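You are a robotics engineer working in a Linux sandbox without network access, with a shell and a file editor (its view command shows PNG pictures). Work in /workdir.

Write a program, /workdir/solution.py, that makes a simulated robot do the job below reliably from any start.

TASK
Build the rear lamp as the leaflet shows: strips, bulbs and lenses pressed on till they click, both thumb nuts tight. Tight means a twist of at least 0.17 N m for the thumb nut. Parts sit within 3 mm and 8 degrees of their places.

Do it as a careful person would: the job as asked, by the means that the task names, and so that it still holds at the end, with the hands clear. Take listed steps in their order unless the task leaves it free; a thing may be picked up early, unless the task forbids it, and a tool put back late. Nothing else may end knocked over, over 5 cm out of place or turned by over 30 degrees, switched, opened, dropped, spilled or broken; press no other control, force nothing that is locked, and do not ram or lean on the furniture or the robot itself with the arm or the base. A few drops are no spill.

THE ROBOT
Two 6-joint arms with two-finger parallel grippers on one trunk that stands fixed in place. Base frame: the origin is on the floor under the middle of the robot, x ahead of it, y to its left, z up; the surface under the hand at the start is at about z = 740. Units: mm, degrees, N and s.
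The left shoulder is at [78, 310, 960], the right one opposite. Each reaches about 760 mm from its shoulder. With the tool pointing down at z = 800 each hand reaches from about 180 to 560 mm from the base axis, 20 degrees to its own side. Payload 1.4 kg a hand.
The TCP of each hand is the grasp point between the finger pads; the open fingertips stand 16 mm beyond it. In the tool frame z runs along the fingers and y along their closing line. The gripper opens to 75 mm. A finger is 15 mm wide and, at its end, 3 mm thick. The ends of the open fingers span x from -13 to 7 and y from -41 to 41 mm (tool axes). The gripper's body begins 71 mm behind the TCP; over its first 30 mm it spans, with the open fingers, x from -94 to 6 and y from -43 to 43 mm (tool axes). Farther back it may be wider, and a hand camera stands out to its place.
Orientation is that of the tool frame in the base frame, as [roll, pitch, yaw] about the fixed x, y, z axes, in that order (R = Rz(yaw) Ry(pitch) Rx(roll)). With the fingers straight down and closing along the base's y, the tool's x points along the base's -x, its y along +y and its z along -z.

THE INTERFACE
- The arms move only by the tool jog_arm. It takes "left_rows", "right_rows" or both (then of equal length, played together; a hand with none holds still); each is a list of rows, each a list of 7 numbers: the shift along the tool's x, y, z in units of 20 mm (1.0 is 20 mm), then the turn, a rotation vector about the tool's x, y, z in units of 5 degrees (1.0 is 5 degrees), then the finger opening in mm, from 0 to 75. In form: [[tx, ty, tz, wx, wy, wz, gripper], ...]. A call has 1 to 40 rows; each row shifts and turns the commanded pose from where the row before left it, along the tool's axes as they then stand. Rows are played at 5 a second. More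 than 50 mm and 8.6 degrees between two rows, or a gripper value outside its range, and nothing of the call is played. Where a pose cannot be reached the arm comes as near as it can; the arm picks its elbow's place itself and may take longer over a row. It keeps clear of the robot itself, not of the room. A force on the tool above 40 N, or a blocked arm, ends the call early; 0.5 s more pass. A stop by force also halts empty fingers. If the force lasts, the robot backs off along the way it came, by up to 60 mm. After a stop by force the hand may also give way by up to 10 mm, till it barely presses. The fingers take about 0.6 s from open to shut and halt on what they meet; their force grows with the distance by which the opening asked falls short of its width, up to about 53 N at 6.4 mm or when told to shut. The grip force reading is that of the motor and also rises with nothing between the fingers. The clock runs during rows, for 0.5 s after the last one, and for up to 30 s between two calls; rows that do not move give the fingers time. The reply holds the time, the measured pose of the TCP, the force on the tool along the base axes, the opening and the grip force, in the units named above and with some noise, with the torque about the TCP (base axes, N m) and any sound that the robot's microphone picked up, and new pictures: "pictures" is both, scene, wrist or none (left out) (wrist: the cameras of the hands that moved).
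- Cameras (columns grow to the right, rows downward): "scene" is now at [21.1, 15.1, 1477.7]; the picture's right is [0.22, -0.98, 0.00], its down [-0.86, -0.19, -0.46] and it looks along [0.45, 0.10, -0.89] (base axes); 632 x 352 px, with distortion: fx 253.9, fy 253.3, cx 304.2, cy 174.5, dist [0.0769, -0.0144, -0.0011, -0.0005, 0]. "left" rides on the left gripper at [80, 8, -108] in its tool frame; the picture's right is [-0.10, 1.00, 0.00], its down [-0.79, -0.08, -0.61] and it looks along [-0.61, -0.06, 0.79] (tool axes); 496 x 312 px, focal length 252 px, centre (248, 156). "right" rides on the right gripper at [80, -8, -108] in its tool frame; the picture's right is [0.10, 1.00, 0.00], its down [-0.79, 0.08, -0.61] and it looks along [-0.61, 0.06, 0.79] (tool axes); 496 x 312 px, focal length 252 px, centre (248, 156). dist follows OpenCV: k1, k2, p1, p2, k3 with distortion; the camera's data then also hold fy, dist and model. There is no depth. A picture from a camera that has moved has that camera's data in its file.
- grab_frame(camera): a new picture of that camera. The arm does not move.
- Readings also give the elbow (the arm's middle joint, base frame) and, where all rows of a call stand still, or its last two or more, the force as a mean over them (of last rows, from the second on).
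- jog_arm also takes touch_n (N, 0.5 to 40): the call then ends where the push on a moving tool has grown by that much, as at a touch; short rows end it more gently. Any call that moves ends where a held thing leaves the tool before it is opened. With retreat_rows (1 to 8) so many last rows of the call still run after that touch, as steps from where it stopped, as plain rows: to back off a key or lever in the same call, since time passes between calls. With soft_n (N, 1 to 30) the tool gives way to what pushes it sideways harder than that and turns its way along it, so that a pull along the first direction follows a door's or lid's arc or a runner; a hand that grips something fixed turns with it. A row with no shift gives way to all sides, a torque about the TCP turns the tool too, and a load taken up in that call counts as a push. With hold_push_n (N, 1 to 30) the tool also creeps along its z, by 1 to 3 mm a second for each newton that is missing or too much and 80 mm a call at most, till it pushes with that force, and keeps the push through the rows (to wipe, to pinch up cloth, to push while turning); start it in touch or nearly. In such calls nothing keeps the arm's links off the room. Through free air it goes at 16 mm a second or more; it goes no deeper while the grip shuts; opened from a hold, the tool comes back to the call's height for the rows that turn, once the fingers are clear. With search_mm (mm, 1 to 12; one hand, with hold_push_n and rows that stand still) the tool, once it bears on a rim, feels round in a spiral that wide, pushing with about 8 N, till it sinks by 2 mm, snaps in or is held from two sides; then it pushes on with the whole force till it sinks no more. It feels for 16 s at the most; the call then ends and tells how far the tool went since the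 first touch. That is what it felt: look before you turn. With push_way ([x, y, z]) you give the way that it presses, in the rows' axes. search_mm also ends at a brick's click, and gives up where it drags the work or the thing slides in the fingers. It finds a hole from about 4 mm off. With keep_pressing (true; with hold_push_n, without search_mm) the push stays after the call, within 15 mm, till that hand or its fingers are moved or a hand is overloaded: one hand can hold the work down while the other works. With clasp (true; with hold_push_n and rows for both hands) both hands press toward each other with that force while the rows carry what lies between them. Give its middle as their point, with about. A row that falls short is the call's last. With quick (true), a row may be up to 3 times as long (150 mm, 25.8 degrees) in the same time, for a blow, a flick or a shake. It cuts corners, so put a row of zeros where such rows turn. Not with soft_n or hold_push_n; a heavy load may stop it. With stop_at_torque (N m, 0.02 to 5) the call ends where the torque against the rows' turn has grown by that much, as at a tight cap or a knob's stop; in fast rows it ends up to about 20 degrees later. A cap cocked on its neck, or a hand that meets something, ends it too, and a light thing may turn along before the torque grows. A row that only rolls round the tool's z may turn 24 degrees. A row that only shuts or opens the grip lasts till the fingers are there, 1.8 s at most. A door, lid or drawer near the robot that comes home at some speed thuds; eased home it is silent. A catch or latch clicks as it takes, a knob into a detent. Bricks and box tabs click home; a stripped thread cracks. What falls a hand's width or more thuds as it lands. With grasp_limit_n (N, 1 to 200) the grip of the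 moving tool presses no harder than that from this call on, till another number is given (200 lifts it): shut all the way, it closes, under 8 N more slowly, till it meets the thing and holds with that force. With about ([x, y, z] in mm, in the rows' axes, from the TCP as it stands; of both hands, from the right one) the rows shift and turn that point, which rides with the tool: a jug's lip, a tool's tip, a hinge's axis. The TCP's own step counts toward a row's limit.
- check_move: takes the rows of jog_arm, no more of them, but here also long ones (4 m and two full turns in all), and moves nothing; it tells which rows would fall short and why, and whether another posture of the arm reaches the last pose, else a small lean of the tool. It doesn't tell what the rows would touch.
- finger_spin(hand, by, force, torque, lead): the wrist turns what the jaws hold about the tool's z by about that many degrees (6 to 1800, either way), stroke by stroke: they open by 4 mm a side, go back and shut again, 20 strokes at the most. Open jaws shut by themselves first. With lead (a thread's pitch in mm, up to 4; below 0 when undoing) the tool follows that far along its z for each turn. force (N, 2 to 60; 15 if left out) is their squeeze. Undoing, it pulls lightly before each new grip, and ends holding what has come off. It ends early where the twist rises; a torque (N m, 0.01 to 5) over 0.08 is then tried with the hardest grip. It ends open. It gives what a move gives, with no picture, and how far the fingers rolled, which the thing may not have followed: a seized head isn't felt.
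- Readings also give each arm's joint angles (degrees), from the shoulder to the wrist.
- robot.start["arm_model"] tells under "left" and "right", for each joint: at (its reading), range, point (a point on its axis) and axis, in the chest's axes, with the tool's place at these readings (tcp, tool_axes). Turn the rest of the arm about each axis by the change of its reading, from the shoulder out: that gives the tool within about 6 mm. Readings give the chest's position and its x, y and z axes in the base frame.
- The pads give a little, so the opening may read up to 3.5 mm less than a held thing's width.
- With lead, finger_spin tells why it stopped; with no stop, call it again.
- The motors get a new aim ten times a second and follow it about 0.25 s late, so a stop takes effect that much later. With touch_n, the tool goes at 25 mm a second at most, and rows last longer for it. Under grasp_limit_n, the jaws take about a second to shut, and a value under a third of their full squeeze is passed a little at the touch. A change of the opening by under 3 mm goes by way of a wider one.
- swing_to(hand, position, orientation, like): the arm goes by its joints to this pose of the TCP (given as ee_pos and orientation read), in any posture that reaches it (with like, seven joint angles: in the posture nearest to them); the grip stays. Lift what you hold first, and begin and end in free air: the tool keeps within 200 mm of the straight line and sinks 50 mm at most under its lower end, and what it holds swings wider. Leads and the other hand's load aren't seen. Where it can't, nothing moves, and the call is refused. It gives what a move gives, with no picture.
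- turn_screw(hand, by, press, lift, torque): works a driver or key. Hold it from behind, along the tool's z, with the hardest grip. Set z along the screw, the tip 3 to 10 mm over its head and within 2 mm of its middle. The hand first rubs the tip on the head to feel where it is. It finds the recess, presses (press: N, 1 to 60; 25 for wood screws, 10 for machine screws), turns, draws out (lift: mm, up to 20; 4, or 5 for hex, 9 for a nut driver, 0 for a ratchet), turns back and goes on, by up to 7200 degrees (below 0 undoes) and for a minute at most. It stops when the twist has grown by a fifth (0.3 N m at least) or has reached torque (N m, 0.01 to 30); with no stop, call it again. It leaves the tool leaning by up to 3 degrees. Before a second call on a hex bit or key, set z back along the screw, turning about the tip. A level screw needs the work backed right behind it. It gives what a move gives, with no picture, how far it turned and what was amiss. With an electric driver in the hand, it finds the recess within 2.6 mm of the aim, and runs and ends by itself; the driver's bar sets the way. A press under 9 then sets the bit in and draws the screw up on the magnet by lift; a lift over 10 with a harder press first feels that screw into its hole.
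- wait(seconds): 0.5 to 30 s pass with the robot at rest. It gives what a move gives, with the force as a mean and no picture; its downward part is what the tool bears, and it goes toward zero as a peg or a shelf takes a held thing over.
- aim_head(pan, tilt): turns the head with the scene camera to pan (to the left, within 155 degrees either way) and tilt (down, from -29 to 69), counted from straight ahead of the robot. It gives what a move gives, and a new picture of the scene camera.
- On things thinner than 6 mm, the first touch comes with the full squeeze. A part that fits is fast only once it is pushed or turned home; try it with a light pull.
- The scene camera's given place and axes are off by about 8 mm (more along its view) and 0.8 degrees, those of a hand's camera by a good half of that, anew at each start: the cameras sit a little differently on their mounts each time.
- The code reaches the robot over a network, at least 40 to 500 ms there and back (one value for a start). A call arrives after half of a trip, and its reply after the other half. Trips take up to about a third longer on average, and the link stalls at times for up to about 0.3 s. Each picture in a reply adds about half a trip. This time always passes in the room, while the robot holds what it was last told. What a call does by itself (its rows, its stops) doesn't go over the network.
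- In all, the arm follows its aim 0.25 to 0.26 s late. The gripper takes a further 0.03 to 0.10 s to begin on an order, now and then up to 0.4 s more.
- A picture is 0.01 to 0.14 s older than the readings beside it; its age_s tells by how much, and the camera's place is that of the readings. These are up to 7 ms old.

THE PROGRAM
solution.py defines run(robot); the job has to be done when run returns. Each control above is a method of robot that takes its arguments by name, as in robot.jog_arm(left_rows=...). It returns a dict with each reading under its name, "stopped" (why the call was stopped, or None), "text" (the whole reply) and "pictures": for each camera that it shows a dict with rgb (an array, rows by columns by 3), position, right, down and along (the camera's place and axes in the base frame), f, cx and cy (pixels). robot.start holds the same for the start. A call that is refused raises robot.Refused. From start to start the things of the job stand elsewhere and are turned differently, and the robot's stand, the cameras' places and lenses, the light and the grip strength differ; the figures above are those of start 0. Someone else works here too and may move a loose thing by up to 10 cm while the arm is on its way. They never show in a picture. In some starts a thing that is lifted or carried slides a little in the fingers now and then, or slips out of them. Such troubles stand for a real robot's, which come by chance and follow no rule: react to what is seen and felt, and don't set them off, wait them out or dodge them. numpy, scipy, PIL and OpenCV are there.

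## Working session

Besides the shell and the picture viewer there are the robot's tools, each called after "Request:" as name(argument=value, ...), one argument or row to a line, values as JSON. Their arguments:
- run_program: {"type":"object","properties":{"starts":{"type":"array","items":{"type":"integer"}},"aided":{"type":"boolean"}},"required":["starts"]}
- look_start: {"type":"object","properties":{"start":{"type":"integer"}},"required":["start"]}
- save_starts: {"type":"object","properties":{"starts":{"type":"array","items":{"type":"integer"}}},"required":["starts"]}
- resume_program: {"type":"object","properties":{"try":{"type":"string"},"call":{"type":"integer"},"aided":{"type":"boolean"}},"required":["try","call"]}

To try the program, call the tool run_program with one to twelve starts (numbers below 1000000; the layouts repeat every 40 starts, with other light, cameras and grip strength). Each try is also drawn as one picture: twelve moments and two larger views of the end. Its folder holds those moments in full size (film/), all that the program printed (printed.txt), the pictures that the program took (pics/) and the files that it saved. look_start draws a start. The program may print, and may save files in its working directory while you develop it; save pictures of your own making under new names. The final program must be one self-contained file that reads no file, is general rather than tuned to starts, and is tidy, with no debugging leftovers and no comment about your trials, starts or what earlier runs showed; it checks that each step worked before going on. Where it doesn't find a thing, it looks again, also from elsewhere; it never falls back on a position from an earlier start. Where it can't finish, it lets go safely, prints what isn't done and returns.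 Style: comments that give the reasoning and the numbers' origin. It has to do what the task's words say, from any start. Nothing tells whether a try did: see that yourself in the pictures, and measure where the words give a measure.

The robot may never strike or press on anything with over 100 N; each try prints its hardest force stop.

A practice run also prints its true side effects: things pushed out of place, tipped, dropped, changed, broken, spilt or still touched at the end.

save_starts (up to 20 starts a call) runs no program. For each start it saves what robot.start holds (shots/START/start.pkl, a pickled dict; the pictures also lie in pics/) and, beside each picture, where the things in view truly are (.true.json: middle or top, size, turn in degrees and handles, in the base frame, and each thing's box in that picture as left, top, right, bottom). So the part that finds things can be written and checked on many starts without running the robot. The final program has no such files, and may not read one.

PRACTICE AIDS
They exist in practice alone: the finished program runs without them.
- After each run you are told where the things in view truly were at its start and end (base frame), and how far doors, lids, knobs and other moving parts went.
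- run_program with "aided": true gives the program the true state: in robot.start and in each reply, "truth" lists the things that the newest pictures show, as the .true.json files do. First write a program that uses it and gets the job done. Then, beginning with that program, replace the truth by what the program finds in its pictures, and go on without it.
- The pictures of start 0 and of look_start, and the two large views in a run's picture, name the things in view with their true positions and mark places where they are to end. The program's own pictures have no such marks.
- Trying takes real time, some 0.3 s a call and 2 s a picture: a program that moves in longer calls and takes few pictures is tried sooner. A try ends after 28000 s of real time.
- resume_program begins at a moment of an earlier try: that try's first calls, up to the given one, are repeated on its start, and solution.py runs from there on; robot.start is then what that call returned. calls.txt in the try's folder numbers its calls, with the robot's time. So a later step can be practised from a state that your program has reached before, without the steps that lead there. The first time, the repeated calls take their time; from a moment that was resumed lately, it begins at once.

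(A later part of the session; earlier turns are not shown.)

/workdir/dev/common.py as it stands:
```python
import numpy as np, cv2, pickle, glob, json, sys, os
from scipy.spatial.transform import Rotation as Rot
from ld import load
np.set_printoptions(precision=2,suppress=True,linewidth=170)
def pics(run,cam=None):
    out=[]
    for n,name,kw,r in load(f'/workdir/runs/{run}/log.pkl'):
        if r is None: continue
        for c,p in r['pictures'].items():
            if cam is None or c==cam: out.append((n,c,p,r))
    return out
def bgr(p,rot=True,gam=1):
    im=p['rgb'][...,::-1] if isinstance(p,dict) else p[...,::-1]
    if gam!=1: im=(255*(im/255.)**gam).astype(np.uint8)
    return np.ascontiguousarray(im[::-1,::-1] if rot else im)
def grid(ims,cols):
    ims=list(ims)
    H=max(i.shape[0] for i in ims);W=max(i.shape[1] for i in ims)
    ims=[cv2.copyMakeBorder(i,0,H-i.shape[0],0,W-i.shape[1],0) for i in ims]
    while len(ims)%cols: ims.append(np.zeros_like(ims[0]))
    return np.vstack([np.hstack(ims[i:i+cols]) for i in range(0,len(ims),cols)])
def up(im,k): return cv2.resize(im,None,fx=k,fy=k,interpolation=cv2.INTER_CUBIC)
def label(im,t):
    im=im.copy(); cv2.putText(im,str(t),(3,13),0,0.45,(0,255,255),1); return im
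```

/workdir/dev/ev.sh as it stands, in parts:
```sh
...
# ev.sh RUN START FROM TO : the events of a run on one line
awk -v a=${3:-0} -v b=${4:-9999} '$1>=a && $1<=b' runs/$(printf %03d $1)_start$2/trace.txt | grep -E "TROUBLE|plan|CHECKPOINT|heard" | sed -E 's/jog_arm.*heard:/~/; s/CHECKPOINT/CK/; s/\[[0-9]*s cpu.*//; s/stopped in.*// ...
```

```bash
cd /workdir; cat src/50_world.py
```

```text
def well_seen(camera, places, reach):
    """Whether places lie within reach of a camera, and more than 36 degrees below it."""
    ray = camera[:3, 3] - places
    return (norm(ray, axis=-1) < reach) & (ray[..., 2] > .6 * norm(ray, axis=-1))


def distance(thing, points, filled=False):
    """How far points are from a thing; filled counts its bores as solid."""
    solids = np.array(thing.shape.solids)
    solids[:, 7] -= 1e3 * filled
    return depth(points, np.tile(thing.pose, (len(solids), 1, 1)), solids).min(0)


def overlap(a, b):
    """Whether two things would take up the same room. A bulb may stand in the bezel or the rack."""
    if {a.kind, b.kind} == {"rack", "bulb"} and abs(a.pose[2, 3] - b.pose[2, 3]) > 3:
        return False
    for one, other in ((a, b), (b, a)):
        points = put(other.pose, np.vstack([skin(other), np.zeros(3)]))
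        points[:, 2] = one.pose[2, 3] + 3
        if distance(one, points, one.kind != "bezel").min() < -2.5:
            return True
    return False


def hides(other, thing):
    """Whether one thing may hide another. Parts stand out over the bezel; a lens covers what is in it."""
    if other.kind == "bezel" and (thing.kind == "bulb" or other.on and thing.kind in ("lens", "nut")):
        return False
    return other is not thing.on and not (thing.kind == "lens" and apart(other.pose, thing.pose) < 8)


class World:
    """The things on the table, and how pictures correct them."""
    STANDING = np.array([15, 15, .3, .15, .15, 6])     # a thing just found: it stands on the table

    def __init__(self):
        self.filter = Filter()
        self.things = []
        self.table = self.leaflet = self.housing = None
        self.lost = {}      # the part of each sort that last went missing

    def add(self, kind, colour, T):
        thing = Thing(kind, colour, T)
        if (kind, colour) in self.lost:
            thing.failures = self.lost[kind, colour].failures
        self.filter.add(thing, self.STANDING)
        self.things.append(thing)
        return thing

    def develop(self, view, eye):
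        """Works out a new picture's colour classes."""
        view.eye = eye
        if self.table:
            patches = [put(self.table.T, grid((x, x + 100), (y, y + 100), [0]) * .97)
                       for x in range(-650, 650, 100) for y in range(-350, 350, 100)]
        else:       # most of what lies in front of the left arm is table
            patches = [grid((220, 550), (-100, 600), [TABLE])]
        bare = np.zeros_like(view.free)
        view.paint(bare, [put(inv(eye.camera(view)), patch) for patch in patches], 1, 0)
        eye.tone = view.find_tints(bare * self.unhidden(view, None, [self.leaflet]) > 0, eye.tone)

    def unhidden(self, view, thing, others=None):
        """The pixels that neither the gripper nor another thing takes up."""
        free = view.free.copy()
        camera = inv(view.eye.camera(view))
        for other in self.things if others is None else others:
            if other and other is not thing and (not thing or hides(other, thing)):
                view.paint(free, [put(camera @ other.pose, lump) for lump in other.shape.lumps], 0, 1)
        free[:2] = free[-2:] = free[:, :2] = free[:, -2:] = 0
        return free

    def search(self, view, shape, T, radius, spacing, turns, free):
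        """Where near pose T the colours fit a shape best: score, pose. Round shapes have no turns."""
        steps = np.arange(-(radius // spacing), radius // spacing + 1) * spacing
        shifts = grid(steps, steps, [0])
        shifts = shifts[norm(shifts, axis=1) <= radius]
        yaws = [None] if turns is None else [np.full(len(shifts), heading(T[:3, 0]) + turn) for turn in turns]
        scores = np.array([view.match(shape, view.eye.camera(view), T[:3, 3] + shifts, yaw, free) for yaw in yaws])
        turns = np.array([0] if turns is None else turns)
        near = abs(turns - turns[scores.max(1).argmax()]) < 20
        turn, shift = np.nonzero((scores > scores.max() - .02) & near[:, None])     # the middle of the peak
        return scores.max(), shifted(T, shifts[shift].mean(0)) @ spin(turns[turn].mean())

    def search_fallen(self, views, colour, spot, radius, spacing):
        """Where near a spot several pictures show a bulb on its side, rather than upright: score, pose."""
        steps = np.arange(-radius, radius + 1, spacing)
        places, yaws = spot + grid(steps, steps, [0]), np.arange(0, 360, 5 * spacing)
        others = [thing for thing in self.things if thing.on or (thing.kind, thing.colour) != ("bulb", colour)]
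        fallen, upright = np.zeros((len(yaws), len(places))), np.zeros(len(places))
        for view in views:
            camera, free = view.eye.camera(view), self.unhidden(view, None, others)
            upright += view.match(SHAPES["bulb", colour], camera, places, None, free) / len(views)
            fallen += [view.match(SHAPES["fallen", colour], camera, places, np.full(len(places), yaw), free) / len(views)
                       for yaw in yaws]
        fallen *= (upright.max() < fallen) | (norm(places - places[upright.argmax()], axis=1) > 25)
        turn, place = np.nonzero(fallen >= fallen.max() - .015)     # the middle of the peak
        near = norm(places[place] - places[fallen.max(0).argmax()], axis=1) < 8
        return fallen.max(), pose(places[place[near]].mean(0), (0, 0, heading(sum(map(along, yaws[turn[near]])))))

    def add_fallen(self, views, colour, T):
        """Takes up a bulb on its side near pose T. The outline tells which end is the glass."""
        shape, fits = SHAPES["fallen", colour], []
        for P in (T, T @ pose((-16.5, 0, 0), (0, 0, 180))):
            prior = seen_from(P @ ON_SIDE, P, [3, 3, .5, .3, .5, 8])
            steps, shares = [], []
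            for view in views:
                M = inv(view.eye.camera(view)) @ P @ ON_SIDE
                x, _, share, _ = view.fit(shape, M, prior, view.free, (5, 4, 3, 2),
                                          start=view.sweep(shape, M, prior, view.free)[0])
                steps.append(x)
                shares.append(share)
            trace("ends", np.array(shares), np.array(steps).round(1).tolist())
            P = P @ ON_SIDE @ step(np.median(steps, 0)) @ inv(ON_SIDE)
            fits.append((np.mean(shares), pose((*P[:2, 3], TABLE), (0, 0, heading(P[:3, 0])))))
        T = max(fits[:1 + (colour == "white")], key=lambda fit: fit[0])[1]
        self.things = [thing for thing in self.things
                       if thing.on or (thing.kind, thing.colour) != ("bulb", colour) or apart(thing.T, T) > 35]
        bulb = self.add("bulb", colour, T @ ON_SIDE)
        bulb.shape, bulb.belief = shape, 2
        self.filter.fade(bulb.slots, np.zeros(6))
        self.filter.loosen(bulb.slots, seen_from(bulb.T, T, [2, 2, .3, .2, .3, 5]))
        for view in views:
            self.observe(view, bulb, view.free)

    def link(self, view, thing):
        """A thing's pose in the camera's frame, the unknowns it depends on, and how it does."""
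        eye = view.eye
        if thing.on is eye:
            return inv(eye.mount) @ thing.T, thing.slots, np.eye(6)
        T = thing.pose
        M = inv(eye.camera(view)) @ T
        slots = [eye.slots, thing.slots]
        A = [slopes(lambda d: gap(M, inv(eye.camera(view, d)) @ T), len(eye.slots)), np.eye(6)]
        if thing.on is self.housing:
            slots.append(self.housing.slots)
            A.append(slopes(lambda d: gap(thing.T, step(d) @ thing.T), 6))
        return M, np.concatenate(slots), np.hstack(A)

    def doubt(self, view, thing):
        """By how much a thing may lie off where a picture is expected to show it."""
        return np.sqrt(np.diag(self.filter.doubt(*self.link(view, thing)[1:])))

    def measure(self, view, thing, M, prior, free, start):
        """Fits a thing's outline: the step to it, its covariance, and the share found (0 if it can't be)."""
        x, near = np.zeros(6), prior
        if start is not None:
            x = gap(thing.pose, start)
            near = np.linalg.inv(np.linalg.inv(prior) + np.diag([.1, .1, .1, 0, 0, .2]))
        further, rest = view.sweep(thing.shape, M @ step(x), near, free)
        reaches = [*np.round(np.clip(2.5 * rest, 3, 14) * .68 ** np.arange(5)).clip(2), 2]
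        x, posterior, share, count = view.fit(thing.shape, M, prior, free, reaches, start=x + further,
                                              worth=60 if thing.kind in ("housing", "bezel") else 20)
        surprise = np.sqrt(x @ np.linalg.solve(prior, x))
        trace("observe", view, thing, x, share, count, surprise)
        return x, posterior, share * (surprise < 7)

    def observe(self, view, thing, free, start=None, least=.55, moved=None):
        """Corrects the filter by a thing's outline, if at least this share of it is found.

        start is a pose near which the colours have shown it. moved is the covariance of a move
        that it may have made; that is only believed if the outline fits clearly better so.
        """
        M, slots, A = self.link(view, thing)
        prior = self.filter.doubt(slots, A) + spread(.1, .1, .1, .05, .05, .05)
        x, posterior, share = self.measure(view, thing, M, prior, free, start)
        if moved is not None and share < .7:
            other = self.measure(view, thing, M, prior + moved, free, start)
            if other[2] > max(share + .25, .65):
                (x, posterior, share), prior = other, prior + moved
                self.filter.loosen(thing.slots, moved)
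        if share >= least:
            self.filter.update(slots, A, prior, x, posterior)
        return share >= least

    def recognise(self, view, kind, colour, T, radius, swing, free, strict=1.):
        """Looks for a part near pose T by its colours, then by its outline.

        Returns the pose if both fit well enough, else None, and the colours' share of enough.
        """
        shape, (tints, edges) = SHAPES[kind, colour], EVIDENT[kind, colour][1:]
        turns = None if kind in ROUND else np.arange(-swing, swing + 1, 1.5)
        score, T = self.search(view, shape, T, radius, 1.5, turns, free)
        if score < strict * tints:
            return None, score / tints
        M, prior = inv(view.eye.camera(view)) @ T, spread(3, 3, 2, .3, .3, 2)
        x, _, share, _ = view.fit(shape, M, prior, free, (4, 3, 2, 2), start=view.sweep(shape, M, prior, free)[0])
        trace("recognise", kind, colour, T[:2, 3], score, share)
        return T @ step(x) if share > strict * edges else None, score / tints

    def shown(self, view, shape, T, free):
        """The share of a shape that a picture shows, from near enough and steeply enough above."""
        camera = view.eye.camera(view)
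        at = view.pixels(put(inv(camera) @ T, np.vstack([points for points, _ in shape.probes])))
        return (view.sample(free, at) > 0).mean() * well_seen(camera, T[:3, 3], view.eye.RANGE)

    def verify(self, view, thing):
        """Checks that a loose thing is where it was; one that is plainly gone is forgotten."""
        free = self.unhidden(view, thing)
        shown = self.shown(view, thing.shape, thing.T, free)
        # From very near, its colours and outline are too unlike the shape's to judge by.
        if shown < .3 or thing.fallen or norm(view.eye.camera(view)[:3, 3] - thing.T[:3, 3]) < 115:
            return False
        doubt = self.doubt(view, thing)
        T, score = self.recognise(view, thing.kind, thing.colour, thing.T, min(3 * doubt[:2].max() + 3, 30),
                                  1.5 * round(min(2 * doubt[5], 9)), free, .85)
        # The hand's shadow may spoil the colours; then a good outline will do, for a thing seen before.
        found = (T is not None or thing.belief >= 2) and self.observe(view, thing, free, T, .75 if T is None else .4)
        if found:
            thing.belief = min(thing.belief + 1, 4)
        elif shown > .6 or score < .4:
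            thing.belief -= 4 if score < .6 and thing.kind != "rack" else .5    # the rack is table-coloured
        if thing.belief <= 0:
            trace("forget", str(thing), thing.T[:2, 3], shown, score)
            self.lose(thing)
        return found

    def lose(self, thing):
        self.things.remove(thing)
        thing.on, thing.T = None, thing.pose
        self.lost[thing.kind, thing.colour] = thing

    def loose(self):
        return [thing for thing in self.things if (thing.kind, thing.colour) in EVIDENT and not thing.on]

    def mounted(self, *kinds):
        return [thing for thing in self.things if thing.on is self.housing and thing.kind in kinds]

    def count(self, kind, colour):
        return sum((thing.kind, thing.colour) == (kind, colour) for thing in self.things)

    def discover(self, view, kind, colour):
        """Finds more parts of one sort. Each takes the place of smaller ones, as they may be bits of it."""
        shape, camera, sorts = SHAPES[kind, colour], view.eye.camera(view), list(EVIDENT)
        smaller = [thing for thing in self.loose() if sorts.index((thing.kind, thing.colour)) > sorts.index((kind, colour))]
        free = self.unhidden(view, None, [thing for thing in self.things if thing not in smaller
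                                          and (thing.kind, kind) != ("bezel", "bulb")])
        spacing = 3 if kind in ROUND else 6
        places = put(self.table.T, grid(*(np.arange(-half, half, spacing) for half in TABLE_HALF), [0]))
        places = places[well_seen(camera, places, view.eye.RANGE)]
        # Only where a few of a shape's own points show the right colours is the whole of it tried.
        points, weights = shape.probes[0]
        tint = free * sum(weight * view.tints[name] for name, weight in weights.items())
        tint = cv2.dilate(tint, np.ones((9, 9))) if kind == "cup" else tint
        places = places[view.sample(tint, view.pixels(put(inv(camera), places + points[:, 2].mean() * UP))) > .3]
        for rack in self.things:
            if (rack.kind, kind) == ("rack", "bulb"):
                places[:, 2] += 6 * (distance(rack, places + 3 * UP) < 0)
        yaws = [0] if kind in ROUND else np.arange(0, 180, 10 if kind == "strip" else 5)
        scores = np.array([view.match(shape, camera, places, None if kind in ROUND else np.full(len(places), yaw), free)
                           for yaw in yaws]) if len(places) else np.zeros((1, 0))
        best = scores.max(0)
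        while best.max(initial=0) > .8 * EVIDENT[kind, colour][1]:
            guess = Thing(kind, colour, pose(places[best.argmax()], (0, 0, yaws[scores[:, best.argmax()].argmax()])))
            best[distance(guess, places + 3 * UP, True) < (9 if kind in ROUND else 30)] = 0
            if self.shown(view, shape, guess.T, free) < .65:
                continue
            guess.T = self.recognise(view, kind, colour, guess.T, 6, 7.5, free)[0]
            if guess.T is None:
                continue
            in_the_way = [thing for thing in self.things if thing is not self.table and overlap(thing, guess)]
            if all(thing in smaller for thing in in_the_way):
                self.things = [thing for thing in self.things if thing not in in_the_way]
                thing = self.add(kind, colour, pose((*guess.T[:2, 3], round((guess.T[2, 3] - TABLE) / 6) * 6 + TABLE),
                                                    (0, 0, heading(guess.T[:3, 0]))))
                thing.belief = 1
                self.observe(view, thing, free, least=.4)
                trace("discover", str(thing), thing.T[:3, 3], [str(t) for t in in_the_way])

    def locate(self, view):
        """Takes in the housing; if it isn't where it was, it is sought within 11 cm."""
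        housing = self.housing
        free = self.unhidden(view, housing)
        if self.observe(view, housing, free):
            return True
        free = self.unhidden(view, housing, [thing for thing in self.things if thing.on is not housing])
        if self.shown(view, housing.shape, housing.T, free) < .25:
            return False
        # In a posture unlike those so far, the arm may be farther off than the filter allows for.
        before = self.filter.P.copy()
        self.filter.loosen(view.eye.slots, spread(*view.eye.ASTRAY))
        self.filter.loosen(housing.slots, spread(2, 2, 0, 0, 0, .5))
        if self.observe(view, housing, self.unhidden(view, housing), least=.75):
            return True
        self.filter.P = before
        score, T = self.search(view, housing.shape, housing.T, 110, 6, range(-30, 31, 5), free)
        score, T = self.search(view, housing.shape, T, 8, 2, range(-4, 5), free)
        before, housing.T = housing.T, T
        M, prior = self.link(view, housing)[0], spread(4, 4, 2, .3, .3, 2)
        free = self.unhidden(view, housing)
        x, _, share, count = view.fit(housing.shape, M, prior, free, (5, 3, 2, 2), 60,
                                      start=view.sweep(housing.shape, M, prior, free)[0])
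        trace("relocate", score, share, count, gap(before, T @ step(x)))
        if score < .5 or share < .75 or count < 40:
            housing.T = before
            return False
        housing.T = pose((*(T @ step(x))[:2, 3], before[2, 3]), (0, 0, heading((T @ step(x))[:3, 0])))
        self.filter.loosen(housing.slots, spread(4, 4, 0, 0, 0, 2))
        return self.observe(view, housing, free)

    def scan(self, view, thorough=False):
        """Takes in all that a picture shows of the housing and the loose things; returns those seen."""
        self.locate(view)
        seen = [thing for thing in sorted(self.loose(), key=lambda thing: -thing.belief) if self.verify(view, thing)]
        for (kind, colour), (number, _, _) in EVIDENT.items():
            if thorough or self.count(kind, colour) < number:
                self.discover(view, kind, colour)
        return seen
```

```bash
cd /workdir; grep -lE "pull_up|slacken|twist" exp/*.py; for d in runs/0[34]*; do n=$(grep -c "CHECKPOINT tight" $d/trace.txt 2>/dev/null); [ "${n:-0}" -gt 1 ] && echo $d $n; done; grep -E " twist |stroke|tapped|pop|run down|CHECKPOINT (tight|nut)" runs/046_start407/trace.txt | sed -E 's/jog_arm.*heard:/~/' | cut -c1-110 | tail -60
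```

```text
exp/e14.py
exp/e18.py
runs/043_start221 2
 533 CHECKPOINT nut on [1922s cpu 135 rss 130]
 533 stroke left 29 10.0
 538 twist 0.06 [0.06 0.05]
 540 twist 0.08 [0.08 0.1 ]
 542 twist 0.12 [0.12 0.11]
 544 twist 0.14 [0.14 0.14]
 547 twist 0.15 [0.2  0.12 0.14]
 550 twist 0.14 [0.16 0.16 0.1 ]
 555 twist 0.15 [0.22 0.16 0.14 0.11 0.12]
 556 ~ pop, pop, pop
 559 twist 0.16 [0.26 0.16 0.12 0.11]
 564 wait l 0 {'seconds': 0.5} t=1432.0 p=[479.1, 24.2, 810.4] F=[-0.04, -0.74, 1.7] Mz=0.2 o=22.9 g=41.3 hear
 565 wait l 0 {'seconds': 0.5} t=1433.3 p=[479.1, 24.3, 810.4] F=[-0.41, -0.51, 1.64] Mz=0.14 o=22.9 g=41.0 he
 565 twist 0.17 [0.24 0.22 0.16 0.16 0.16 0.11]
 571 twist 0.17 [0.26 0.2  0.14 0.16 0.12 0.14]
 575 wait l 0 {'seconds': 0.5} t=1446.4 p=[479.1, 24.8, 810.1] F=[-0.68, -0.37, 1.75] Mz=0.21 o=22.9 g=41.7 he
 577 twist 0.21 [0.29 0.26 0.18 0.18 0.18 0.18]
 583 twist 0.19 [0.29 0.22 0.18 0.2  0.12 0.12]
 584 ~ pop, pop, pop
 589 twist 0.17 [0.28 0.16 0.16 0.12 0.12 0.18]
 592 wait l 0 {'seconds': 0.5} t=1468.9 p=[478.9, 24.8, 810.1] F=[0.11, -0.55, 1.59] Mz=0.22 o=22.7 g=40.6 hea
 595 twist 0.2 [0.36 0.22 0.18 0.18 0.12 0.14]
 601 twist 0.19 [0.36 0.22 0.18 0.14 0.12 0.14]
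 607 twist 0.16 [0.22 0.18 0.18 0.12 0.12 0.1 ]
 611 twist 0.15 [0.16 0.2  0.16 0.11]
 614 wait l 0 {'seconds': 0.5} t=1497.6 p=[478.4, 24.1, 810.1] F=[-2.53, 1.24, 0.84] Mz=0.17 o=22.3 g=38.6 hea
 615 twist 0.16 [0.18 0.2  0.14 0.11]
 616 ~ pop
 618 twist 0.16 [0.16 0.16 0.16]
 624 twist 0.19 [0.22 0.24 0.18 0.18 0.16 0.14]
 625 ~ pop, pop, pop
 630 twist 0.23 [0.22 0.24 0.26 0.25 0.24 0.16]
 633 stroke left 30 0.0
 638 twist 0.04 [0.06 0.02]
 640 twist 0.02 [0.01 0.02]
 642 twist 0.14 [0.17 0.12]
 644 twist 0.12 [0.13 0.12]
 650 twist 0.15 [0.22 0.21 0.18 0.11 0.09 0.11]
 653 twist 0.16 [0.19 0.15 0.13]
 659 twist 0.16 [0.25 0.18 0.18 0.14 0.12 0.1 ]
 665 twist 0.17 [0.25 0.18 0.15 0.14 0.16 0.16]
 671 twist 0.16 [0.25 0.18 0.13 0.12 0.15 0.12]
 677 twist 0.19 [0.21 0.2  0.23 0.23 0.14 0.14]
 683 twist 0.22 [0.32 0.29 0.21 0.22 0.18 0.13]
 685 ~ pop, pop, pop, pop
 686 CHECKPOINT tight [2486s cpu 140 rss 130]
 689 tapped red lens -37.31 5.11 0 3
 692 ~ pop
 692 tapped red lens 111.17 10.8 -1 3
 695 tapped orange lens -111.08 3.21 0 2
 698 tapped white lens 36.99 9.85 0 1
 701 ~ pop
 701 tapped red lens 111.18 8.5 -1 1
 704 ~ pop
 704 tapped red lens 111.23 5.13 -1 1
 707 ~ pop
 707 tapped red lens 111.24 8.6 -1 1
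 710 ~ pop
 710 tapped red lens 111.23 2.9 -1 1
 713 tapped red lens 111.25 4.49 0 0
```

```bash
cd /workdir; cat exp/e18.py | head -40; for s in 400 401 402 403 404 405 406 408 409 410 411; do echo "== $s"; grep -E " twist |stroke|pop|run down" runs/046_start$s/trace.txt | sed -E 's/(jog_arm|wait).*heard:/~/; s/ twist//; s/0\././g; s/ +/ /g' | awk '/stroke/{n++} n>=3' | grep -v tapped | cut -c1-60 | tr '\n' ';' | cut -c1-1150; echo; done
```

```text
def run(robot):
    job=getjob(robot); w=job.world; t0=time.time()
    L=w.mounted('lens'); white=[l for l in L if l.colour=='white'][0]
    out=[]
    def note(tag,arm):
        out.append(f"{tag}{heard(job)}"+(f"@{arm.push:.0f}" if heard(job) else ''))
    def done(label,c0):
        job.link.call('wait',seconds=1); print(label,' '.join(o for o in out if o),heard(job),'=>',job.link.caught-c0,f'{time.time()-t0:.0f}s'); out.clear()
        return job.link.caught>c0
    def gripped(lens,twist,pull,label,squeeze=45):
        c0=job.link.caught; pl=Planner(w,job.arms,lens); k=KINDS['lens']
        e,arm,h=min(((pl.effort(a,lens.pose,h,62,3)+pl.effort(a,lens.pose@spin(twist),h,62,3),a,h) for h in [k.hold((0,0,30),t,0) for t in range(0,360,10)] for a in job.arms),key=lambda x:x[0])
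        if e==np.inf: print('no grip'); return
        T=lens.pose@h
        arm.travel(raised(T,25),62); arm.line(T,mm=8,still=2); note('at',arm)
        arm.play([],0,still=2,grasp_limit_n=squeeze); note('shut',arm)
        T=arm.pose
        arm.line(raised(T,-3),mm=1.6,still=2,touching=True); note('down',arm)
        if twist: arm.line(raised(T,-3)@spin(-twist),degrees=5,still=2,touching=True); note('twist',arm); T=T@spin(-twist)
        arm.line(raised(T,pull),mm=1.6,still=2,touching=True); note(f'pull{arm.push:.0f}',arm)
        arm.play([],62,still=3,touching=True); note('open',arm)
        arm.line(raised(T,25),mm=8,touching=True); note('off',arm)
        return done(label,c0)
    def jab(lens,at,deep,mm,label):
        c0=job.link.caught; pl=Planner(w,job.arms,lens)
        e,arm,h=min(((pl.effort(a,lens.pose,h,0,25),a,h) for h in [backed(tool_pose((*at,40),t,0),16) for t in range(0,360,30)] for a in job.arms),key=lambda x:x[0])
        T=lens.pose@h
        arm.travel(raised(T,15),0)
        arm.line(raised(T,-deep),mm=mm,still=2,touching=True); note(f'in{arm.push:.0f}',arm)
        arm.line(raised(T,15),mm=40,still=1,touching=True); note('out',arm)
        return done(label,c0)
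    tests=[lambda l:jab(l,(0,0),8,25,'jab'),lambda l:gripped(l,0,0,'grip'),lambda l:gripped(l,0,2.5,'grip pull'),lambda l:gripped(l,15,0,'grip twist')]+[
        (lambda l,a=a:jab(l,a,2.5,6,f'edge{a}')) for a in ((15,0),(-15,0),(0,15),(0,-15))]
    for lens in [white]+[l for l in L if l is not white]:
        print(lens)
        for t in tests:
            if t(lens) or time.time()-t0>540: break
        if time.time()-t0>540: break
== 400
 530 stroke left 29 .0; 536 .06 [.07 .05]; 538 ~ pop; 538 .04 [.07 .02]; 540 .08 [.1 .06]; 545 .15 [.25 .14 .18 .08 .11]; 550 ~ pop; 550 .15 [.24 .15 .17 .08 .11]; 556 .16 [.2 .2 .16 .09 .16 .15]; 559 ~ pop, pop; 562 .19 [.29 .29 .21 .17 .1 .11]; 568 .21 [.28 .28 .17 .18 .21 .17]; 571 stroke right 29 1.0; 577 .08 [.07 .09]; 579 .06 [.05 .08]; 581 .09 [.11 .07]; 583 .13 [.17 .1 ]; 585 ~ pop, pop; 585 .13 [.16 .11]; 587 .15 [.17 .13]; 591 .14 [.22 .16 .1 .1 ]; 597 .16 [.21 .18 .16 .11 .15 .14]; 598 ~ pop, pop; 603 .16 [.24 .16 .17 .12 .15 .12]; 609 .15 [.24 .16 .13 .14 .13 .09]; 612 ~ pop, pop; 615 .2 [.26 .23 .19 .17 .14 .18]; 619 ~ pop, pop; 621 .19 [.29 .25 .18 .18 .11 .16]; 624 ~ pop, pop; 627 .2 [.31 .24 .17 .14 .15 .17]; 633 .2 [.31 .25 .2 .17 .15 .13]; 639 .18 [.27 .27 .15 .15 .16 .1 ]; 645 .18 [.28 .19 .19 .14 .14 .12]; 650 ~ pop, pop; 651 .18 [.26 .22 .18 .15 .13 .14]; 653 ~ pop, pop; 657 .17 [.2 .26 .19 .11 .11 .13]; 663 .15 [.24 .18 .16 .12 .12 .09]; 665 .16 [.17 .14]; 667 .08 [.08 .09]; 673 .19 [.28 .24 .17 .15 .16 .14]; 679 .21 [.33 .27 .2 .16 .16 .13]; 682 ~ pop; 685 .24 [.34 .29 .24 .22 .19 .14]; 692 ~ pop; 701 ~ pop;

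== 401
 558 stroke left 30 .0; 563 .04 [.08 .02]; 565 .11 [.1 .12]; 567 .1 [.1 .1]; 569 .15 [.16 .15]; 571 .16 [.16 .15]; 574 .15 [.2 .18 .08]; 576 .16 [.15 .16]; 579 .16 [.24 .15 .1 ]; 584 .15 [.18 .18 .14 .18 .08]; 590 .16 [.24 .24 .12 .12 .12 .12]; 593 ~ pop; 594 .15 [.18 .15 .18 .1 ]; 598 .15 [.18 .15 .16 .12]; 602 .14 [.2 .22 .12 .04]; 606 .15 [.22 .15 .18 .06]; 609 .16 [.18 .16 .14]; 611 ~ pop, pop; 615 .18 [.24 .24 .2 .18 .12 .1 ]; 619 ~ pop, pop; 621 .23 [.3 .26 .24 .22 .2 .18]; 624 stroke left 30 .0; 629 .06 [.1 .03]; 630 ~ pop, pop; 631 .06 [.07 .04]; 633 .08 [.1 .06]; 635 .12 [.09 .15]; 637 .15 [.15 .14]; 640 .14 [.2 .13 .1 ]; 646 .16 [.18 .22 .19 .14 .16 .1 ]; 649 ~ pop, pop; 651 .16 [.23 .16 .14 .14 .11]; 657 .17 [.22 .18 .18 .17 .14 .12]; 663 .21 [.3 .21 .21 .2 .18 .16]; 669 ~ pop, pop; 669 .23 [.35 .25 .22 .19 .19 .18]; 675 ~ pop; 681 ~ pop, pop;

== 402
 580 stroke left 30 .0; 585 .06 [.07 .05]; 587 .07 [.06 .08]; 589 .1 [.12 .07]; 591 .14 [.15 .12]; 593 .15 [.14 .17]; 595 .14 [.12 .15]; 597 .14 [.15 .12]; 599 .13 [.14 .12]; 605 .16 [.22 .2 .15 .1 .14 .14]; 608 ~ pop, pop, pop, pop; 608 .14 [.16 .16 .11]; 614 .16 [.19 .21 .16 .15 .12 .14]; 620 .17 [.2 .14 .18 .16 .16 .16]; 626 .18 [.23 .25 .2 .13 .1 .2 ]; 632 .19 [.26 .22 .22 .16 .16 .12]; 638 .2 [.26 .19 .24 .2 .13 .17]; 644 .19 [.25 .25 .17 .15 .15 .17]; 650 ~ pop; 650 .24 [.35 .3 .25 .22 .17 .18]; 653 stroke left 30 .0; 658 .08 [.06 .11]; 660 .12 [.14 .09]; 662 .14 [.14 .15]; 664 .15 [.16 .14]; 666 .14 [.17 .11]; 671 .16 [.25 .18 .14 .11 .11]; 675 .15 [.17 .21 .11 .12]; 681 .17 [.24 .13 .18 .19 .15 .14]; 687 .18 [.27 .23 .13 .15 .18 .14]; 693 .17 [.24 .22 .17 .13 .14 .14]; 699 .16 [.26 .2 .15 .19 .07 .11]; 705 .18 [.28 .21 .2 .15 .14 .09]; 711 .18 [.31 .21 .2 .13 .12 .09]; 716 ~ pop, pop, pop, pop; 717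 .17 [.25 .2 .19 .13 .15 .11]; 723 ~ pop, pop, pop, pop; 723 .17 [.2 .23 .19 .17 .12 .1 ]; 729 .15 [.23 .18 .12 .15 .14 .07]; 732 .14 [.17 .16 .1 ]; 734 .14 [.12 .15]; 736 .15 [.16 .14]; 742 .19 [.22 .16 .23 .16 .21 .16]; 748 .21 [

== 403
 641 stroke left 16 3.0; 646 .04 [.03 .05]; 648 .07 [.09 .05]; 651 .13 [.21 .13 .06]; 653 .16 [.17 .14]; 656 .15 [.17 .22 .07]; 658 .15 [.16 .14]; 659 ~ pop, pop, pop; 661 .16 [.2 .12 .15]; 663 .13 [.19 .07]; 666 .14 [.15 .18 .08]; 668 .12 [.13 .12]; 674 ~ pop; 674 .19 [.29 .25 .18 .1 .17 .16]; 680 .16 [.24 .21 .12 .12 .14 .15]; 681 ~ pop, pop, pop; 686 .19 [.26 .22 .24 .17 .13 .13]; 692 .2 [.32 .19 .29 .17 .13 .11]; 698 .21 [.3 .24 .21 .17 .19 .13]; 702 ~ pop; 704 .24 [.32 .29 .25 .2 .19 .18]; 707 stroke left 29 1.0; 712 .08 [.06 .08]; 714 .08 [.1 .06]; 716 .1 [.1 .1]; 719 .14 [.16 .16 .12]; 721 .14 [.18 .1 ]; 726 .16 [.23 .15 .15 .16 .1 ]; 730 .16 [.2 .18 .15 .1 ]; 736 .17 [.23 .2 .2 .12 .15 .15]; 742 .19 [.24 .28 .16 .14 .15 .16]; 748 .19 [.26 .24 .18 .16 .16 .12]; 754 .2 [.29 .26 .22 .2 .14 .12]; 760 .24 [.34 .3 .2 .24 .18 .15]; 766 ~ pop; 769 ~ pop;

== 404
 661 stroke left 30 .0; 666 .04 [.06 .03]; 668 ~ pop, pop, pop, pop; 668 .08 [.11 .06]; 671 .14 [.19 .14 .08]; 673 .1 [.11 .1 ]; 674 ~ pop, pop, pop; 675 .12 [.14 .09]; 680 ~ pop; 681 .15 [.3 .17 .17 .06 .11 .08]; 685 ~ pop; 687 .16 [.17 .24 .16 .14 .12 .15]; 692 .16 [.25 .17 .14 .1 .13]; 695 ~ pop; 698 .19 [.28 .25 .15 .2 .14 .14]; 700 ~ pop; 704 .2 [.24 .18 .21 .22 .14 .19]; 705 ~ pop; 710 .21 [.34 .21 .24 .15 .18 .13]; 716 .25 [.38 .25 .27 .24 .19 .16]; 719 stroke left 30 .0; 724 .03 [.03 .03]; 726 .06 [.08 .05]; 728 .13 [.14 .12]; 730 .14 [.16 .11]; 732 .16 [.19 .12]; 738 .16 [.23 .17 .14 .16 .14 .1 ]; 742 .16 [.23 .12 .16 .12]; 748 .2 [.26 .2 .26 .16 .16 .14]; 749 ~ pop, pop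, pop, pop; 754 .2 [.26 .18 .2 .23 .19 .16]; 760 .19 [.23 .24 .18 .17 .18 .12]; 766 .21 [.32 .27 .17 .19 .15 .17]; 772 ~ pop;

== 405
 554 stroke left 31 .0; 559 ~ pop, pop, pop, pop; 559 .1 [.1 .09]; 561 .08 [.07 .09]; 563 .13 [.13 .13]; 566 .15 [.17 .16 .12]; 569 .15 [.23 .15 .07]; 570 ~ pop, pop, pop, pop; 572 .15 [.17 .19 .1 ]; 578 .15 [.21 .2 .16 .12 .12 .08]; 584 .16 [.25 .2 .15 .13 .12 .09]; 590 .16 [.22 .22 .21 .11 .1 .12]; 596 .16 [.15 .21 .21 .14 .13 .15]; 602 .18 [.33 .19 .21 .14 .12 .11]; 608 .18 [.3 .2 .18 .15 .15 .13]; 612 ~ pop, pop, pop, pop; 614 .22 [.33 .26 .21 .19 .11 .22]; 617 stroke left 30 .0; 622 .03 [.04 .02]; 624 .08 [.1 .06]; 626 .08 [.09 .06]; 629 .15 [.2 .14 .1 ]; 631 .14 [.15 .12]; 633 .14 [.17 .12]; 638 .16 [.22 .15 .12 .19 .11]; 643 .16 [.2 .18 .14 .18 .08]; 649 .16 [.24 .17 .2 .08 .19 .1 ]; 655 .16 [.24 .15 .19 .11 .13 .13]; 661 .19 [.25 .27 .18 .17 .1 .15]; 667 .19 [.25 .23 .26 .15 .1 .17]; 673 .2 [.31 .17 .22 .14 .18 .16]; 677 ~ pop, pop, pop, pop; 679 .23 [.26 .32 .25 .19 .2 .15];

== 406
 548 stroke left 30 .0; 553 .02 [. .03]; 555 .02 [.03 .02]; 557 .14 [.24 .05]; 559 .12 [.16 .09]; 561 .12 [.15 .09]; 562 ~ pop, pop, pop, pop; 565 .14 [.23 .12 .14 .08]; 567 .16 [.16 .15]; 569 .15 [.15 .15]; 574 .16 [.18 .18 .16 .16 .11]; 580 .16 [.23 .18 .2 .15 .14 .06]; 585 .16 [.23 .16 .11 .16 .15]; 591 .17 [.28 .22 .16 .16 .12 .1 ]; 597 .2 [.24 .24 .2 .16 .18 .15]; 603 .2 [.3 .29 .22 .16 .15 .12]; 609 .19 [.28 .24 .18 .16 .16 .12]; 614 .15 [.16 .24 .14 .14 .11]; 620 .18 [.22 .18 .22 .16 .16 .18]; 623 ~ pop, pop, pop; 626 .16 [.22 .2 .18 .16 .11 .12]; 628 ~ pop; 631 .15 [.2 .16 .18 .12 .09]; 634 .14 [.18 .15 .08]; 636 .12 [.16 .09]; 641 .16 [.18 .15 .16 .16 .12]; 647 .19 [.23 .22 .2 .18 .12 .16]; 653 .23 [.29 .32 .2 .18 .24 .15]; 656 stroke left 29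 1.0; 661 .05 [.06 .04]; 663 ~ pop, pop, pop, pop; 663 .07 [.05 .09]; 665 .1 [.1 .09]; 667 .14 [.17 .12]; 669 .14 [.14 .14]; 672 .16 [.19 .16 .12]; 675 .15 [.18 .17 .11]; 679 ~ pop, pop, pop, pop; 681 .15 [.22 .17 .15 .15 .12 .08]; 687 .16 [.23 .21 .15 .14 .11 .1 ]; 693 .16 [.24 .19 .16 .14 .13 .11]; 699 .2 [.33 .21 .2 .18 .18 .13]; 705 .18 [.25 .2 .22 .12 .18 .13]; 711 .19 [.27 .24 .17

== 408
 723 stroke left 29 .0; 729 ~ pop; 729 .04 [.05 .03]; 731 .05 [.04 .05]; 733 .12 [.14 .11]; 735 .14 [.14 .14]; 737 .13 [.17 .09]; 739 ~ pop, pop; 741 .15 [.21 .12 .15 .12]; 745 .15 [.2 .2 .12 .09]; 749 .16 [.23 .15 .15 .1 ]; 755 .15 [.21 .18 .14 .16 .12 .09]; 760 .15 [.21 .16 .16 .14 .06]; 761 ~ pop; 766 .17 [.23 .21 .14 .16 .14 .14]; 772 .2 [.31 .22 .21 .17 .16 .15]; 774 ~ pop; 778 .2 [.27 .22 .21 .18 .17 .15]; 784 ~ pop; 784 .22 [.29 .25 .27 .22 .17 .12]; 787 stroke right 29 1.0; 793 .06 [.08 .04]; 795 .04 [.08 .01]; 797 .08 [.1 .08]; 799 .12 [.16 .08]; 803 ~ pop, pop, pop, pop; 803 .14 [.2 .16 .12 .08]; 805 .13 [.16 .1 ]; 807 .14 [.16 .12]; 810 .14 [.16 .18 .1 ]; 812 .12 [.14 .1 ]; 817 ~ pop, pop, pop, pop; 818 .18 [.26 .22 .2 .16 .1 .12]; 824 .17 [.24 .14 .2 .16 .14 .15]; 830 .2 [.29 .23 .18 .15 .18 .2 ]; 836 .23 [.3 .23 .23 .22 .23 .18]; 846 ~ pop; 849 ~ pop; 852 ~ pop; 855 ~ pop; 858 ~ pop; 864 ~ pop; 867 ~ pop;

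== 409
 598 stroke left 30 .0; 603 .06 [.06 .04]; 604 ~ pop, pop; 605 .12 [.12 .1 ]; 607 ~ pop, pop; 607 .16 [.16 .15]; 609 .14 [.16 .12]; 612 ~ pop, pop; 612 .16 [.16 .18 .14]; 615 .16 [.2 .15 .12]; 618 .14 [.2 .14 .1 ]; 623 .15 [.2 .18 .14 .12 .12]; 629 .16 [.2 .18 .16 .15 .16 .12]; 630 ~ pop, pop; 635 .18 [.26 .18 .18 .14 .16 .12]; 641 .2 [.26 .26 .2 .16 .15 .16]; 647 .2 [.24 .26 .18 .2 .18 .14]; 649 ~ pop, pop; 653 .22 [.34 .26 .2 .2 .16 .18]; 656 stroke left 29 1.0; 659 ~ pop; 661 .05 [.04 .06]; 663 .03 [.03 .04]; 665 .1 [.12 .06]; 667 .11 [.12 .08]; 669 .14 [.18 .12]; 671 .12 [.12 .12]; 673 ~ pop; 674 .16 [.22 .12 .14]; 676 .12 [.12 .1 ]; 679 .15 [.2 .14 .12]; 682 ~ pop, pop, snap; 683 ~ pop; 685 .16 [.23 .2 .18 .15 .14 .1 ]; 688 ~ pop, pop; 690 .15 [.22 .16 .12 .16 .08]; 696 .18 [.26 .2 .18 .14 .12 .15]; 702 .19 [.24 .23 .18 .16 .16 .16]; 708 .18 [.29 .24 .22 .16 .1 .12]; 710 ~ pop; 714 ~ pop; 714 .2 [.32 .26 .24 .14 .16 .12]; 720 .22 [.34 .26 .2 .23 .14 .14]; 721 ~ pop, pop; 726 ~ pop, pop, pop;

== 410
 532 stroke left 30 .0; 537 -.03 [-.04 -.02]; 539 .07 [.1 .04]; 541 .08 [.08 .1 ]; 543 .12 [.12 .12]; 546 ~ pop; 546 .14 [.24 .1 .08]; 549 ~ pop; 551 .15 [.22 .18 .12 .12 .12]; 553 .12 [.12 .12]; 555 .15 [.15 .15]; 557 .1 [.12 .08]; 559 ~ pop, pop, pop; 559 .14 [.16 .12]; 561 ~ pop, pop, pop; 564 .16 [.26 .16 .16 .1 .1 ]; 570 .16 [.24 .2 .16 .14 .14 .12]; 576 .16 [.18 .18 .18 .16 .18 .08]; 577 ~ pop, pop, pop; 582 .18 [.24 .18 .16 .18 .16 .18]; 588 .21 [.26 .28 .16 .2 .18 .16]; 594 .22 [.28 .3 .24 .22 .16 .14]; 597 stroke left 29 .0; 602 .05 [.07 .04]; 604 .06 [.09 .02]; 606 .08 [.08 .07]; 608 .09 [.1 .08]; 611 .14 [.15 .17 .09]; 613 .14 [.16 .12]; 618 .14 [.24 .19 .1 .13 .06]; 623 .15 [.22 .17 .13 .13 .12]; 629 .17 [.27 .16 .17 .15 .11 .14]; 635 .18 [.22 .2 .19 .17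 .13 .14]; 641 .18 [.25 .17 .18 .18 .16 .16]; 647 .19 [.23 .21 .16 .23 .15 .18]; 653 ~ pop, pop, pop; 653 .22 [.33 .25 .2 .18 .2 .13]; 659 ~ pop; 668 ~ pop; 671 ~ pop; 677 ~ pop; 680 ~ pop; 683 ~ pop; 686 ~ pop;

== 411
 522 stroke left 30 .0; 527 .05 [.05 .05]; 529 .1 [.12 .07]; 531 .11 [.09 .13]; 534 .15 [.2 .15 .11]; 538 .14 [.19 .17 .13 .08]; 544 .15 [.22 .17 .14 .15 .12 .1 ]; 547 .15 [.19 .16 .1 ]; 552 .16 [.24 .2 .12 .11 .11]; 557 .16 [.23 .21 .15 .09 .11]; 560 .16 [.2 .16 .11]; 562 .15 [.13 .17]; 565 .16 [.2 .16 .11]; 571 .15 [.22 .14 .18 .14 .16 .08]; 574 ~ pop; 576 .16 [.27 .18 .12 .1 .12]; 582 .17 [.24 .21 .18 .12 .16 .11]; 588 .19 [.26 .2 .21 .19 .15 .13]; 594 .2 [.29 .26 .19 .16 .15 .17]; 600 .21 [.3 .23 .24 .19 .16 .14]; 606 .24 [.31 .28 .2 .24 .23 .16]; 609 stroke left 30 .0; 614 .02 [.02 .03]; 616 .03 [ .08 -.02]; 618 .03 [.02 .04]; 620 .06 [.04 .07]; 622 .02 [-.01 .04]; 624 -.01 [ . -.01]; 626 .02 [.03 .02]; 628 .06 [.07 .06]; 629 ~ pop; 630 .02 [-.01 .06]; 631 ~ pop; 632 .01 [-.02 .03]; 634 -.01 [-.01 . ]; 635 ~ pop; 636 .0 [. .]; 637 ~ pop; 639 stroke left 30 .0; 643 run down .04 1; 646 stroke left 30 .0; 651 .07 [.09 .05]; 653 .11 [.14 .08]; 657 ~ pop, pop, pop; 659 .15 [.14 .31 .12 .13 .11 .11]; 661 .15 [.16 .13]; 667 .16 [.33 .19 .13 .09 .13 .12]; 670 .16 [.19 .15 .13]; 674 .14 [.27 .14 .08 .07]; 680 .18 [.3 .19 .19 .14 .18 .09
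```

```bash
cd /workdir; for d in runs/*; do [ -f $d/trace.txt ] && n=$(grep -c " twist " $d/trace.txt) && [ $n -gt 0 ] && echo -n "$(basename $d):$n "; done; echo; cat exp/e14.py | head -50; ls exp; cat dev/off.py | head -40; ls -lt runs | head -20
```

```text
027_start0:28 033_start130:35 034_start130:43 037_start123:648 037_start124:32 037_start145:34 037_start148:37 037_start172:30 037_start46:32 043_start201:30 043_start202:44 043_start207:32 043_start221:45 043_start222:25 043_start229:36 046_start400:32 046_start401:28 046_start402:38 046_start403:28 046_start404:23 046_start405:27 046_start406:38 046_start407:32 046_start408:27 046_start409:29 046_start410:29 046_start411:42 
def nutyaw(job,nut):
    tr=job.link.reply.get('truth') or []
    H=[t['yaw'] for t in tr if t['name']=='lamp housing']
    N=[t['yaw'] for t in tr if 'nut' in t['name'] and norm(np.array(t['centre'][:2])-nut.pose[:2,3])<15]
    return f"{N[0]-H[0]:.0f}" if N and H else '?'
def go(job,nut,seat):
    kind,housing=KINDS['nut'],job.world.housing
    arm,holds=job.stroke(nut,seat)
    arm.travel(arm.near(backed(housing.T@seat@holds[0],40)),kind.width+8,look=True); job.look(arm,nut)
    arm.line(housing.T@seat@holds[0],mm=8,still=2)
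    return arm,[arm.aim(housing.T@seat@h) for h in holds]
def away(job,arm,nut):
    arm.play([],30.5,still=2,touching=True); arm.line(arm.near(backed(arm.pose,45)),mm=10,look=True); job.look(arm,nut)
def coarse(job,nut,seat,total):
    arm,path=go(job,nut,seat)
    while total>0:
        n=min(len(path)-1,total//8); total-=8*n
        arm.play([],0,still=2,grasp_limit_n=15); ok=arm.play(path[1:n+1],touching=True,stop_at_torque=.08)
        arm.play([],30.5,still=2,touching=True)
        if total>0 and ok: arm.play(path[n::-1])
        if not ok: print('early stop',total); break
    away(job,arm,nut)
def creep(job,nut,seat,until,sub):
    arm,path=go(job,nut,seat); out=[]
    for _ in range(3):
        arm.play([],0,still=2,grasp_limit_n=45); tw=[0]
        for q in (q for a,b in zip(path,path[1:]) for q in np.linspace(a,b,sub+1)[1:]):
            c,p=job.link.clicks,job.link.pops
            arm.play([q],still=2,touching=True,look=sub>1)
            y=nutyaw(job,nut) if sub>1 else ''
            tw.append(job.twist(arm) if sub>1 else arm.reading('wrist_torque')[2])
            out.append(f"{tw[-1]*100:.0f}"+(f"@{y}" if y else '')+'S'*(job.link.clicks-c)+'P'*(job.link.pops-p))
            if sum(tw[-2:])>2*until: break
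        else:
            arm.play([],30.5,still=2,touching=True); arm.play(path[::-1]); continue
        break
    job.ease(arm); away(job,arm,nut)
    print('nut',seat[0,3],until,' '.join(out[-14:]),'=>',nutyaw(job,nut),job.link.clicks,job.link.pops)
def run(robot):
    job=getjob(robot); nuts=[]
    for kind,colour,seat in list(job.steps):
        part=job.persist(job.fit,kind,colour,raised(seat,THREAD*(kind=='nut')))
        if kind=='nut':
            coarse(job,part,seat,1896); job.rest(part,job.world.housing,seat,np.diag(np.square([.5,.5,1,.3,.3,1]))); nuts.append((part,seat))
    checkpoint(job,'loose')
    for until,sub in ((.085,1),(.15,2),(.21,2),(.27,2)):
        for nut,seat in nuts: creep(job,nut,seat,until,sub)
        checkpoint(job,f'{until}')
base.py
e1.py
e10.py
e11.py
e12.py
e13.py
e14.py
e15.py
e16.py
e17.py
e18.py
e19.py
e2.py
e20.py
e3.py
e4.py
e5.py
e50.py
e6.py
e7.py
e8.py
e9.py
lib16.py
lib19.py
# offline access to a run: the built solution.py, a checkpoint and the log
import sys; sys.path.insert(0,'/workdir/dev')
exec(compile(open('/workdir/solution.py').read(),'/workdir/solution.py','exec'))
from common import pics,bgr,up,label,load,json,glob
from common import grid as montage
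def rundir(n,start=None): return sorted(glob.glob(f'/workdir/runs/{n:03d}_*' + (f'start{start}' if start is not None else '')))[0]
def replies(d): return {n:(name,kw,r) for n,name,kw,r in load(d+'/log.pkl')}
def job_at(d,n):
    class R: start=replies(d)[n][2]
    return restore(f'{d}/ck_{n}.pkl',Link(R))
def canvas(view,k=2,gam=.7): return up(bgr(view.rgb.astype(np.uint8),False,gam),k)
def dots(im,u,k=2,col=(0,255,0),r=12):
    for p in np.clip(u,-50,2000): cv2.circle(im,tuple(np.round(((p+.5)*k-.5)*16).astype(int).tolist()),r,col,-1,cv2.LINE_AA,4)
    return im
def overlay(job,arm,r,things=None,k=2,crop=None):
    v=View(r['pictures'][arm.name]); job.link.reply=r; v.joints=arm.q; v.opening=arm.opening; v.eye=arm
    im=cv2.resize(canvas(v,1,.7),None,fx=k,fy=k,interpolation=cv2.INTER_CUBIC)
    for t in things or job.world.things:
        if t.kind in('table',): continue
        M=inv(arm.camera(v))@t.pose
        dots(im,v.outline(t.shape,M,v.free)[1],k,(0,255,0) if t.on is not arm else (255,255,0),int(6*k))
    if crop is not None:
        c=v.pixels(put(inv(arm.mount),(0,0,16))).round().astype(int); a,b=crop
        im=im[max(0,k*(c[1]-b)):k*(c[1]+b),max(0,k*(c[0]-a)):k*(c[0]+a)]
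    return im
total 476
drwxr-xr-x 4 agent agent 4096 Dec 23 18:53 046_start405
drwxr-xr-x 4 agent agent 4096 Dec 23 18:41 046_start400
drwxr-xr-x 4 agent agent 4096 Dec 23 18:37 046_start409
drwxr-xr-x 4 agent agent 4096 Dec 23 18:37 046_start402
drwxr-xr-x 4 agent agent 4096 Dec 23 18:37 046_start407
drwxr-xr-x 4 agent agent 4096 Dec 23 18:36 046_start408
drwxr-xr-x 4 agent agent 4096 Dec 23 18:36 046_start403
drwxr-xr-x 4 agent agent 4096 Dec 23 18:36 046_start406
drwxr-xr-x 4 agent agent 4096 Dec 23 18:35 046_start404
drwxr-xr-x 4 agent agent 4096 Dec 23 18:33 046_start401
drwxr-xr-x 4 agent agent 4096 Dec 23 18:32 046_start411
drwxr-xr-x 4 agent agent 4096 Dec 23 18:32 046_start410
drwxr-xr-x 4 agent agent 4096 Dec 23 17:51 045_start259
drwxr-xr-x 4 agent agent 4096 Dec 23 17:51 045_start267
drwxr-xr-x 4 agent agent 4096 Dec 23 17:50 045_start283
drwxr-xr-x 4 agent agent 4096 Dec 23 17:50 045_start316
drwxr-xr-x 4 agent agent 4096 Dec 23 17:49 045_start299
drwxr-xr-x 4 agent agent 4096 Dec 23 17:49 045_start243
drwxr-xr-x 4 agent agent 4096 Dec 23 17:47 045_start245
```

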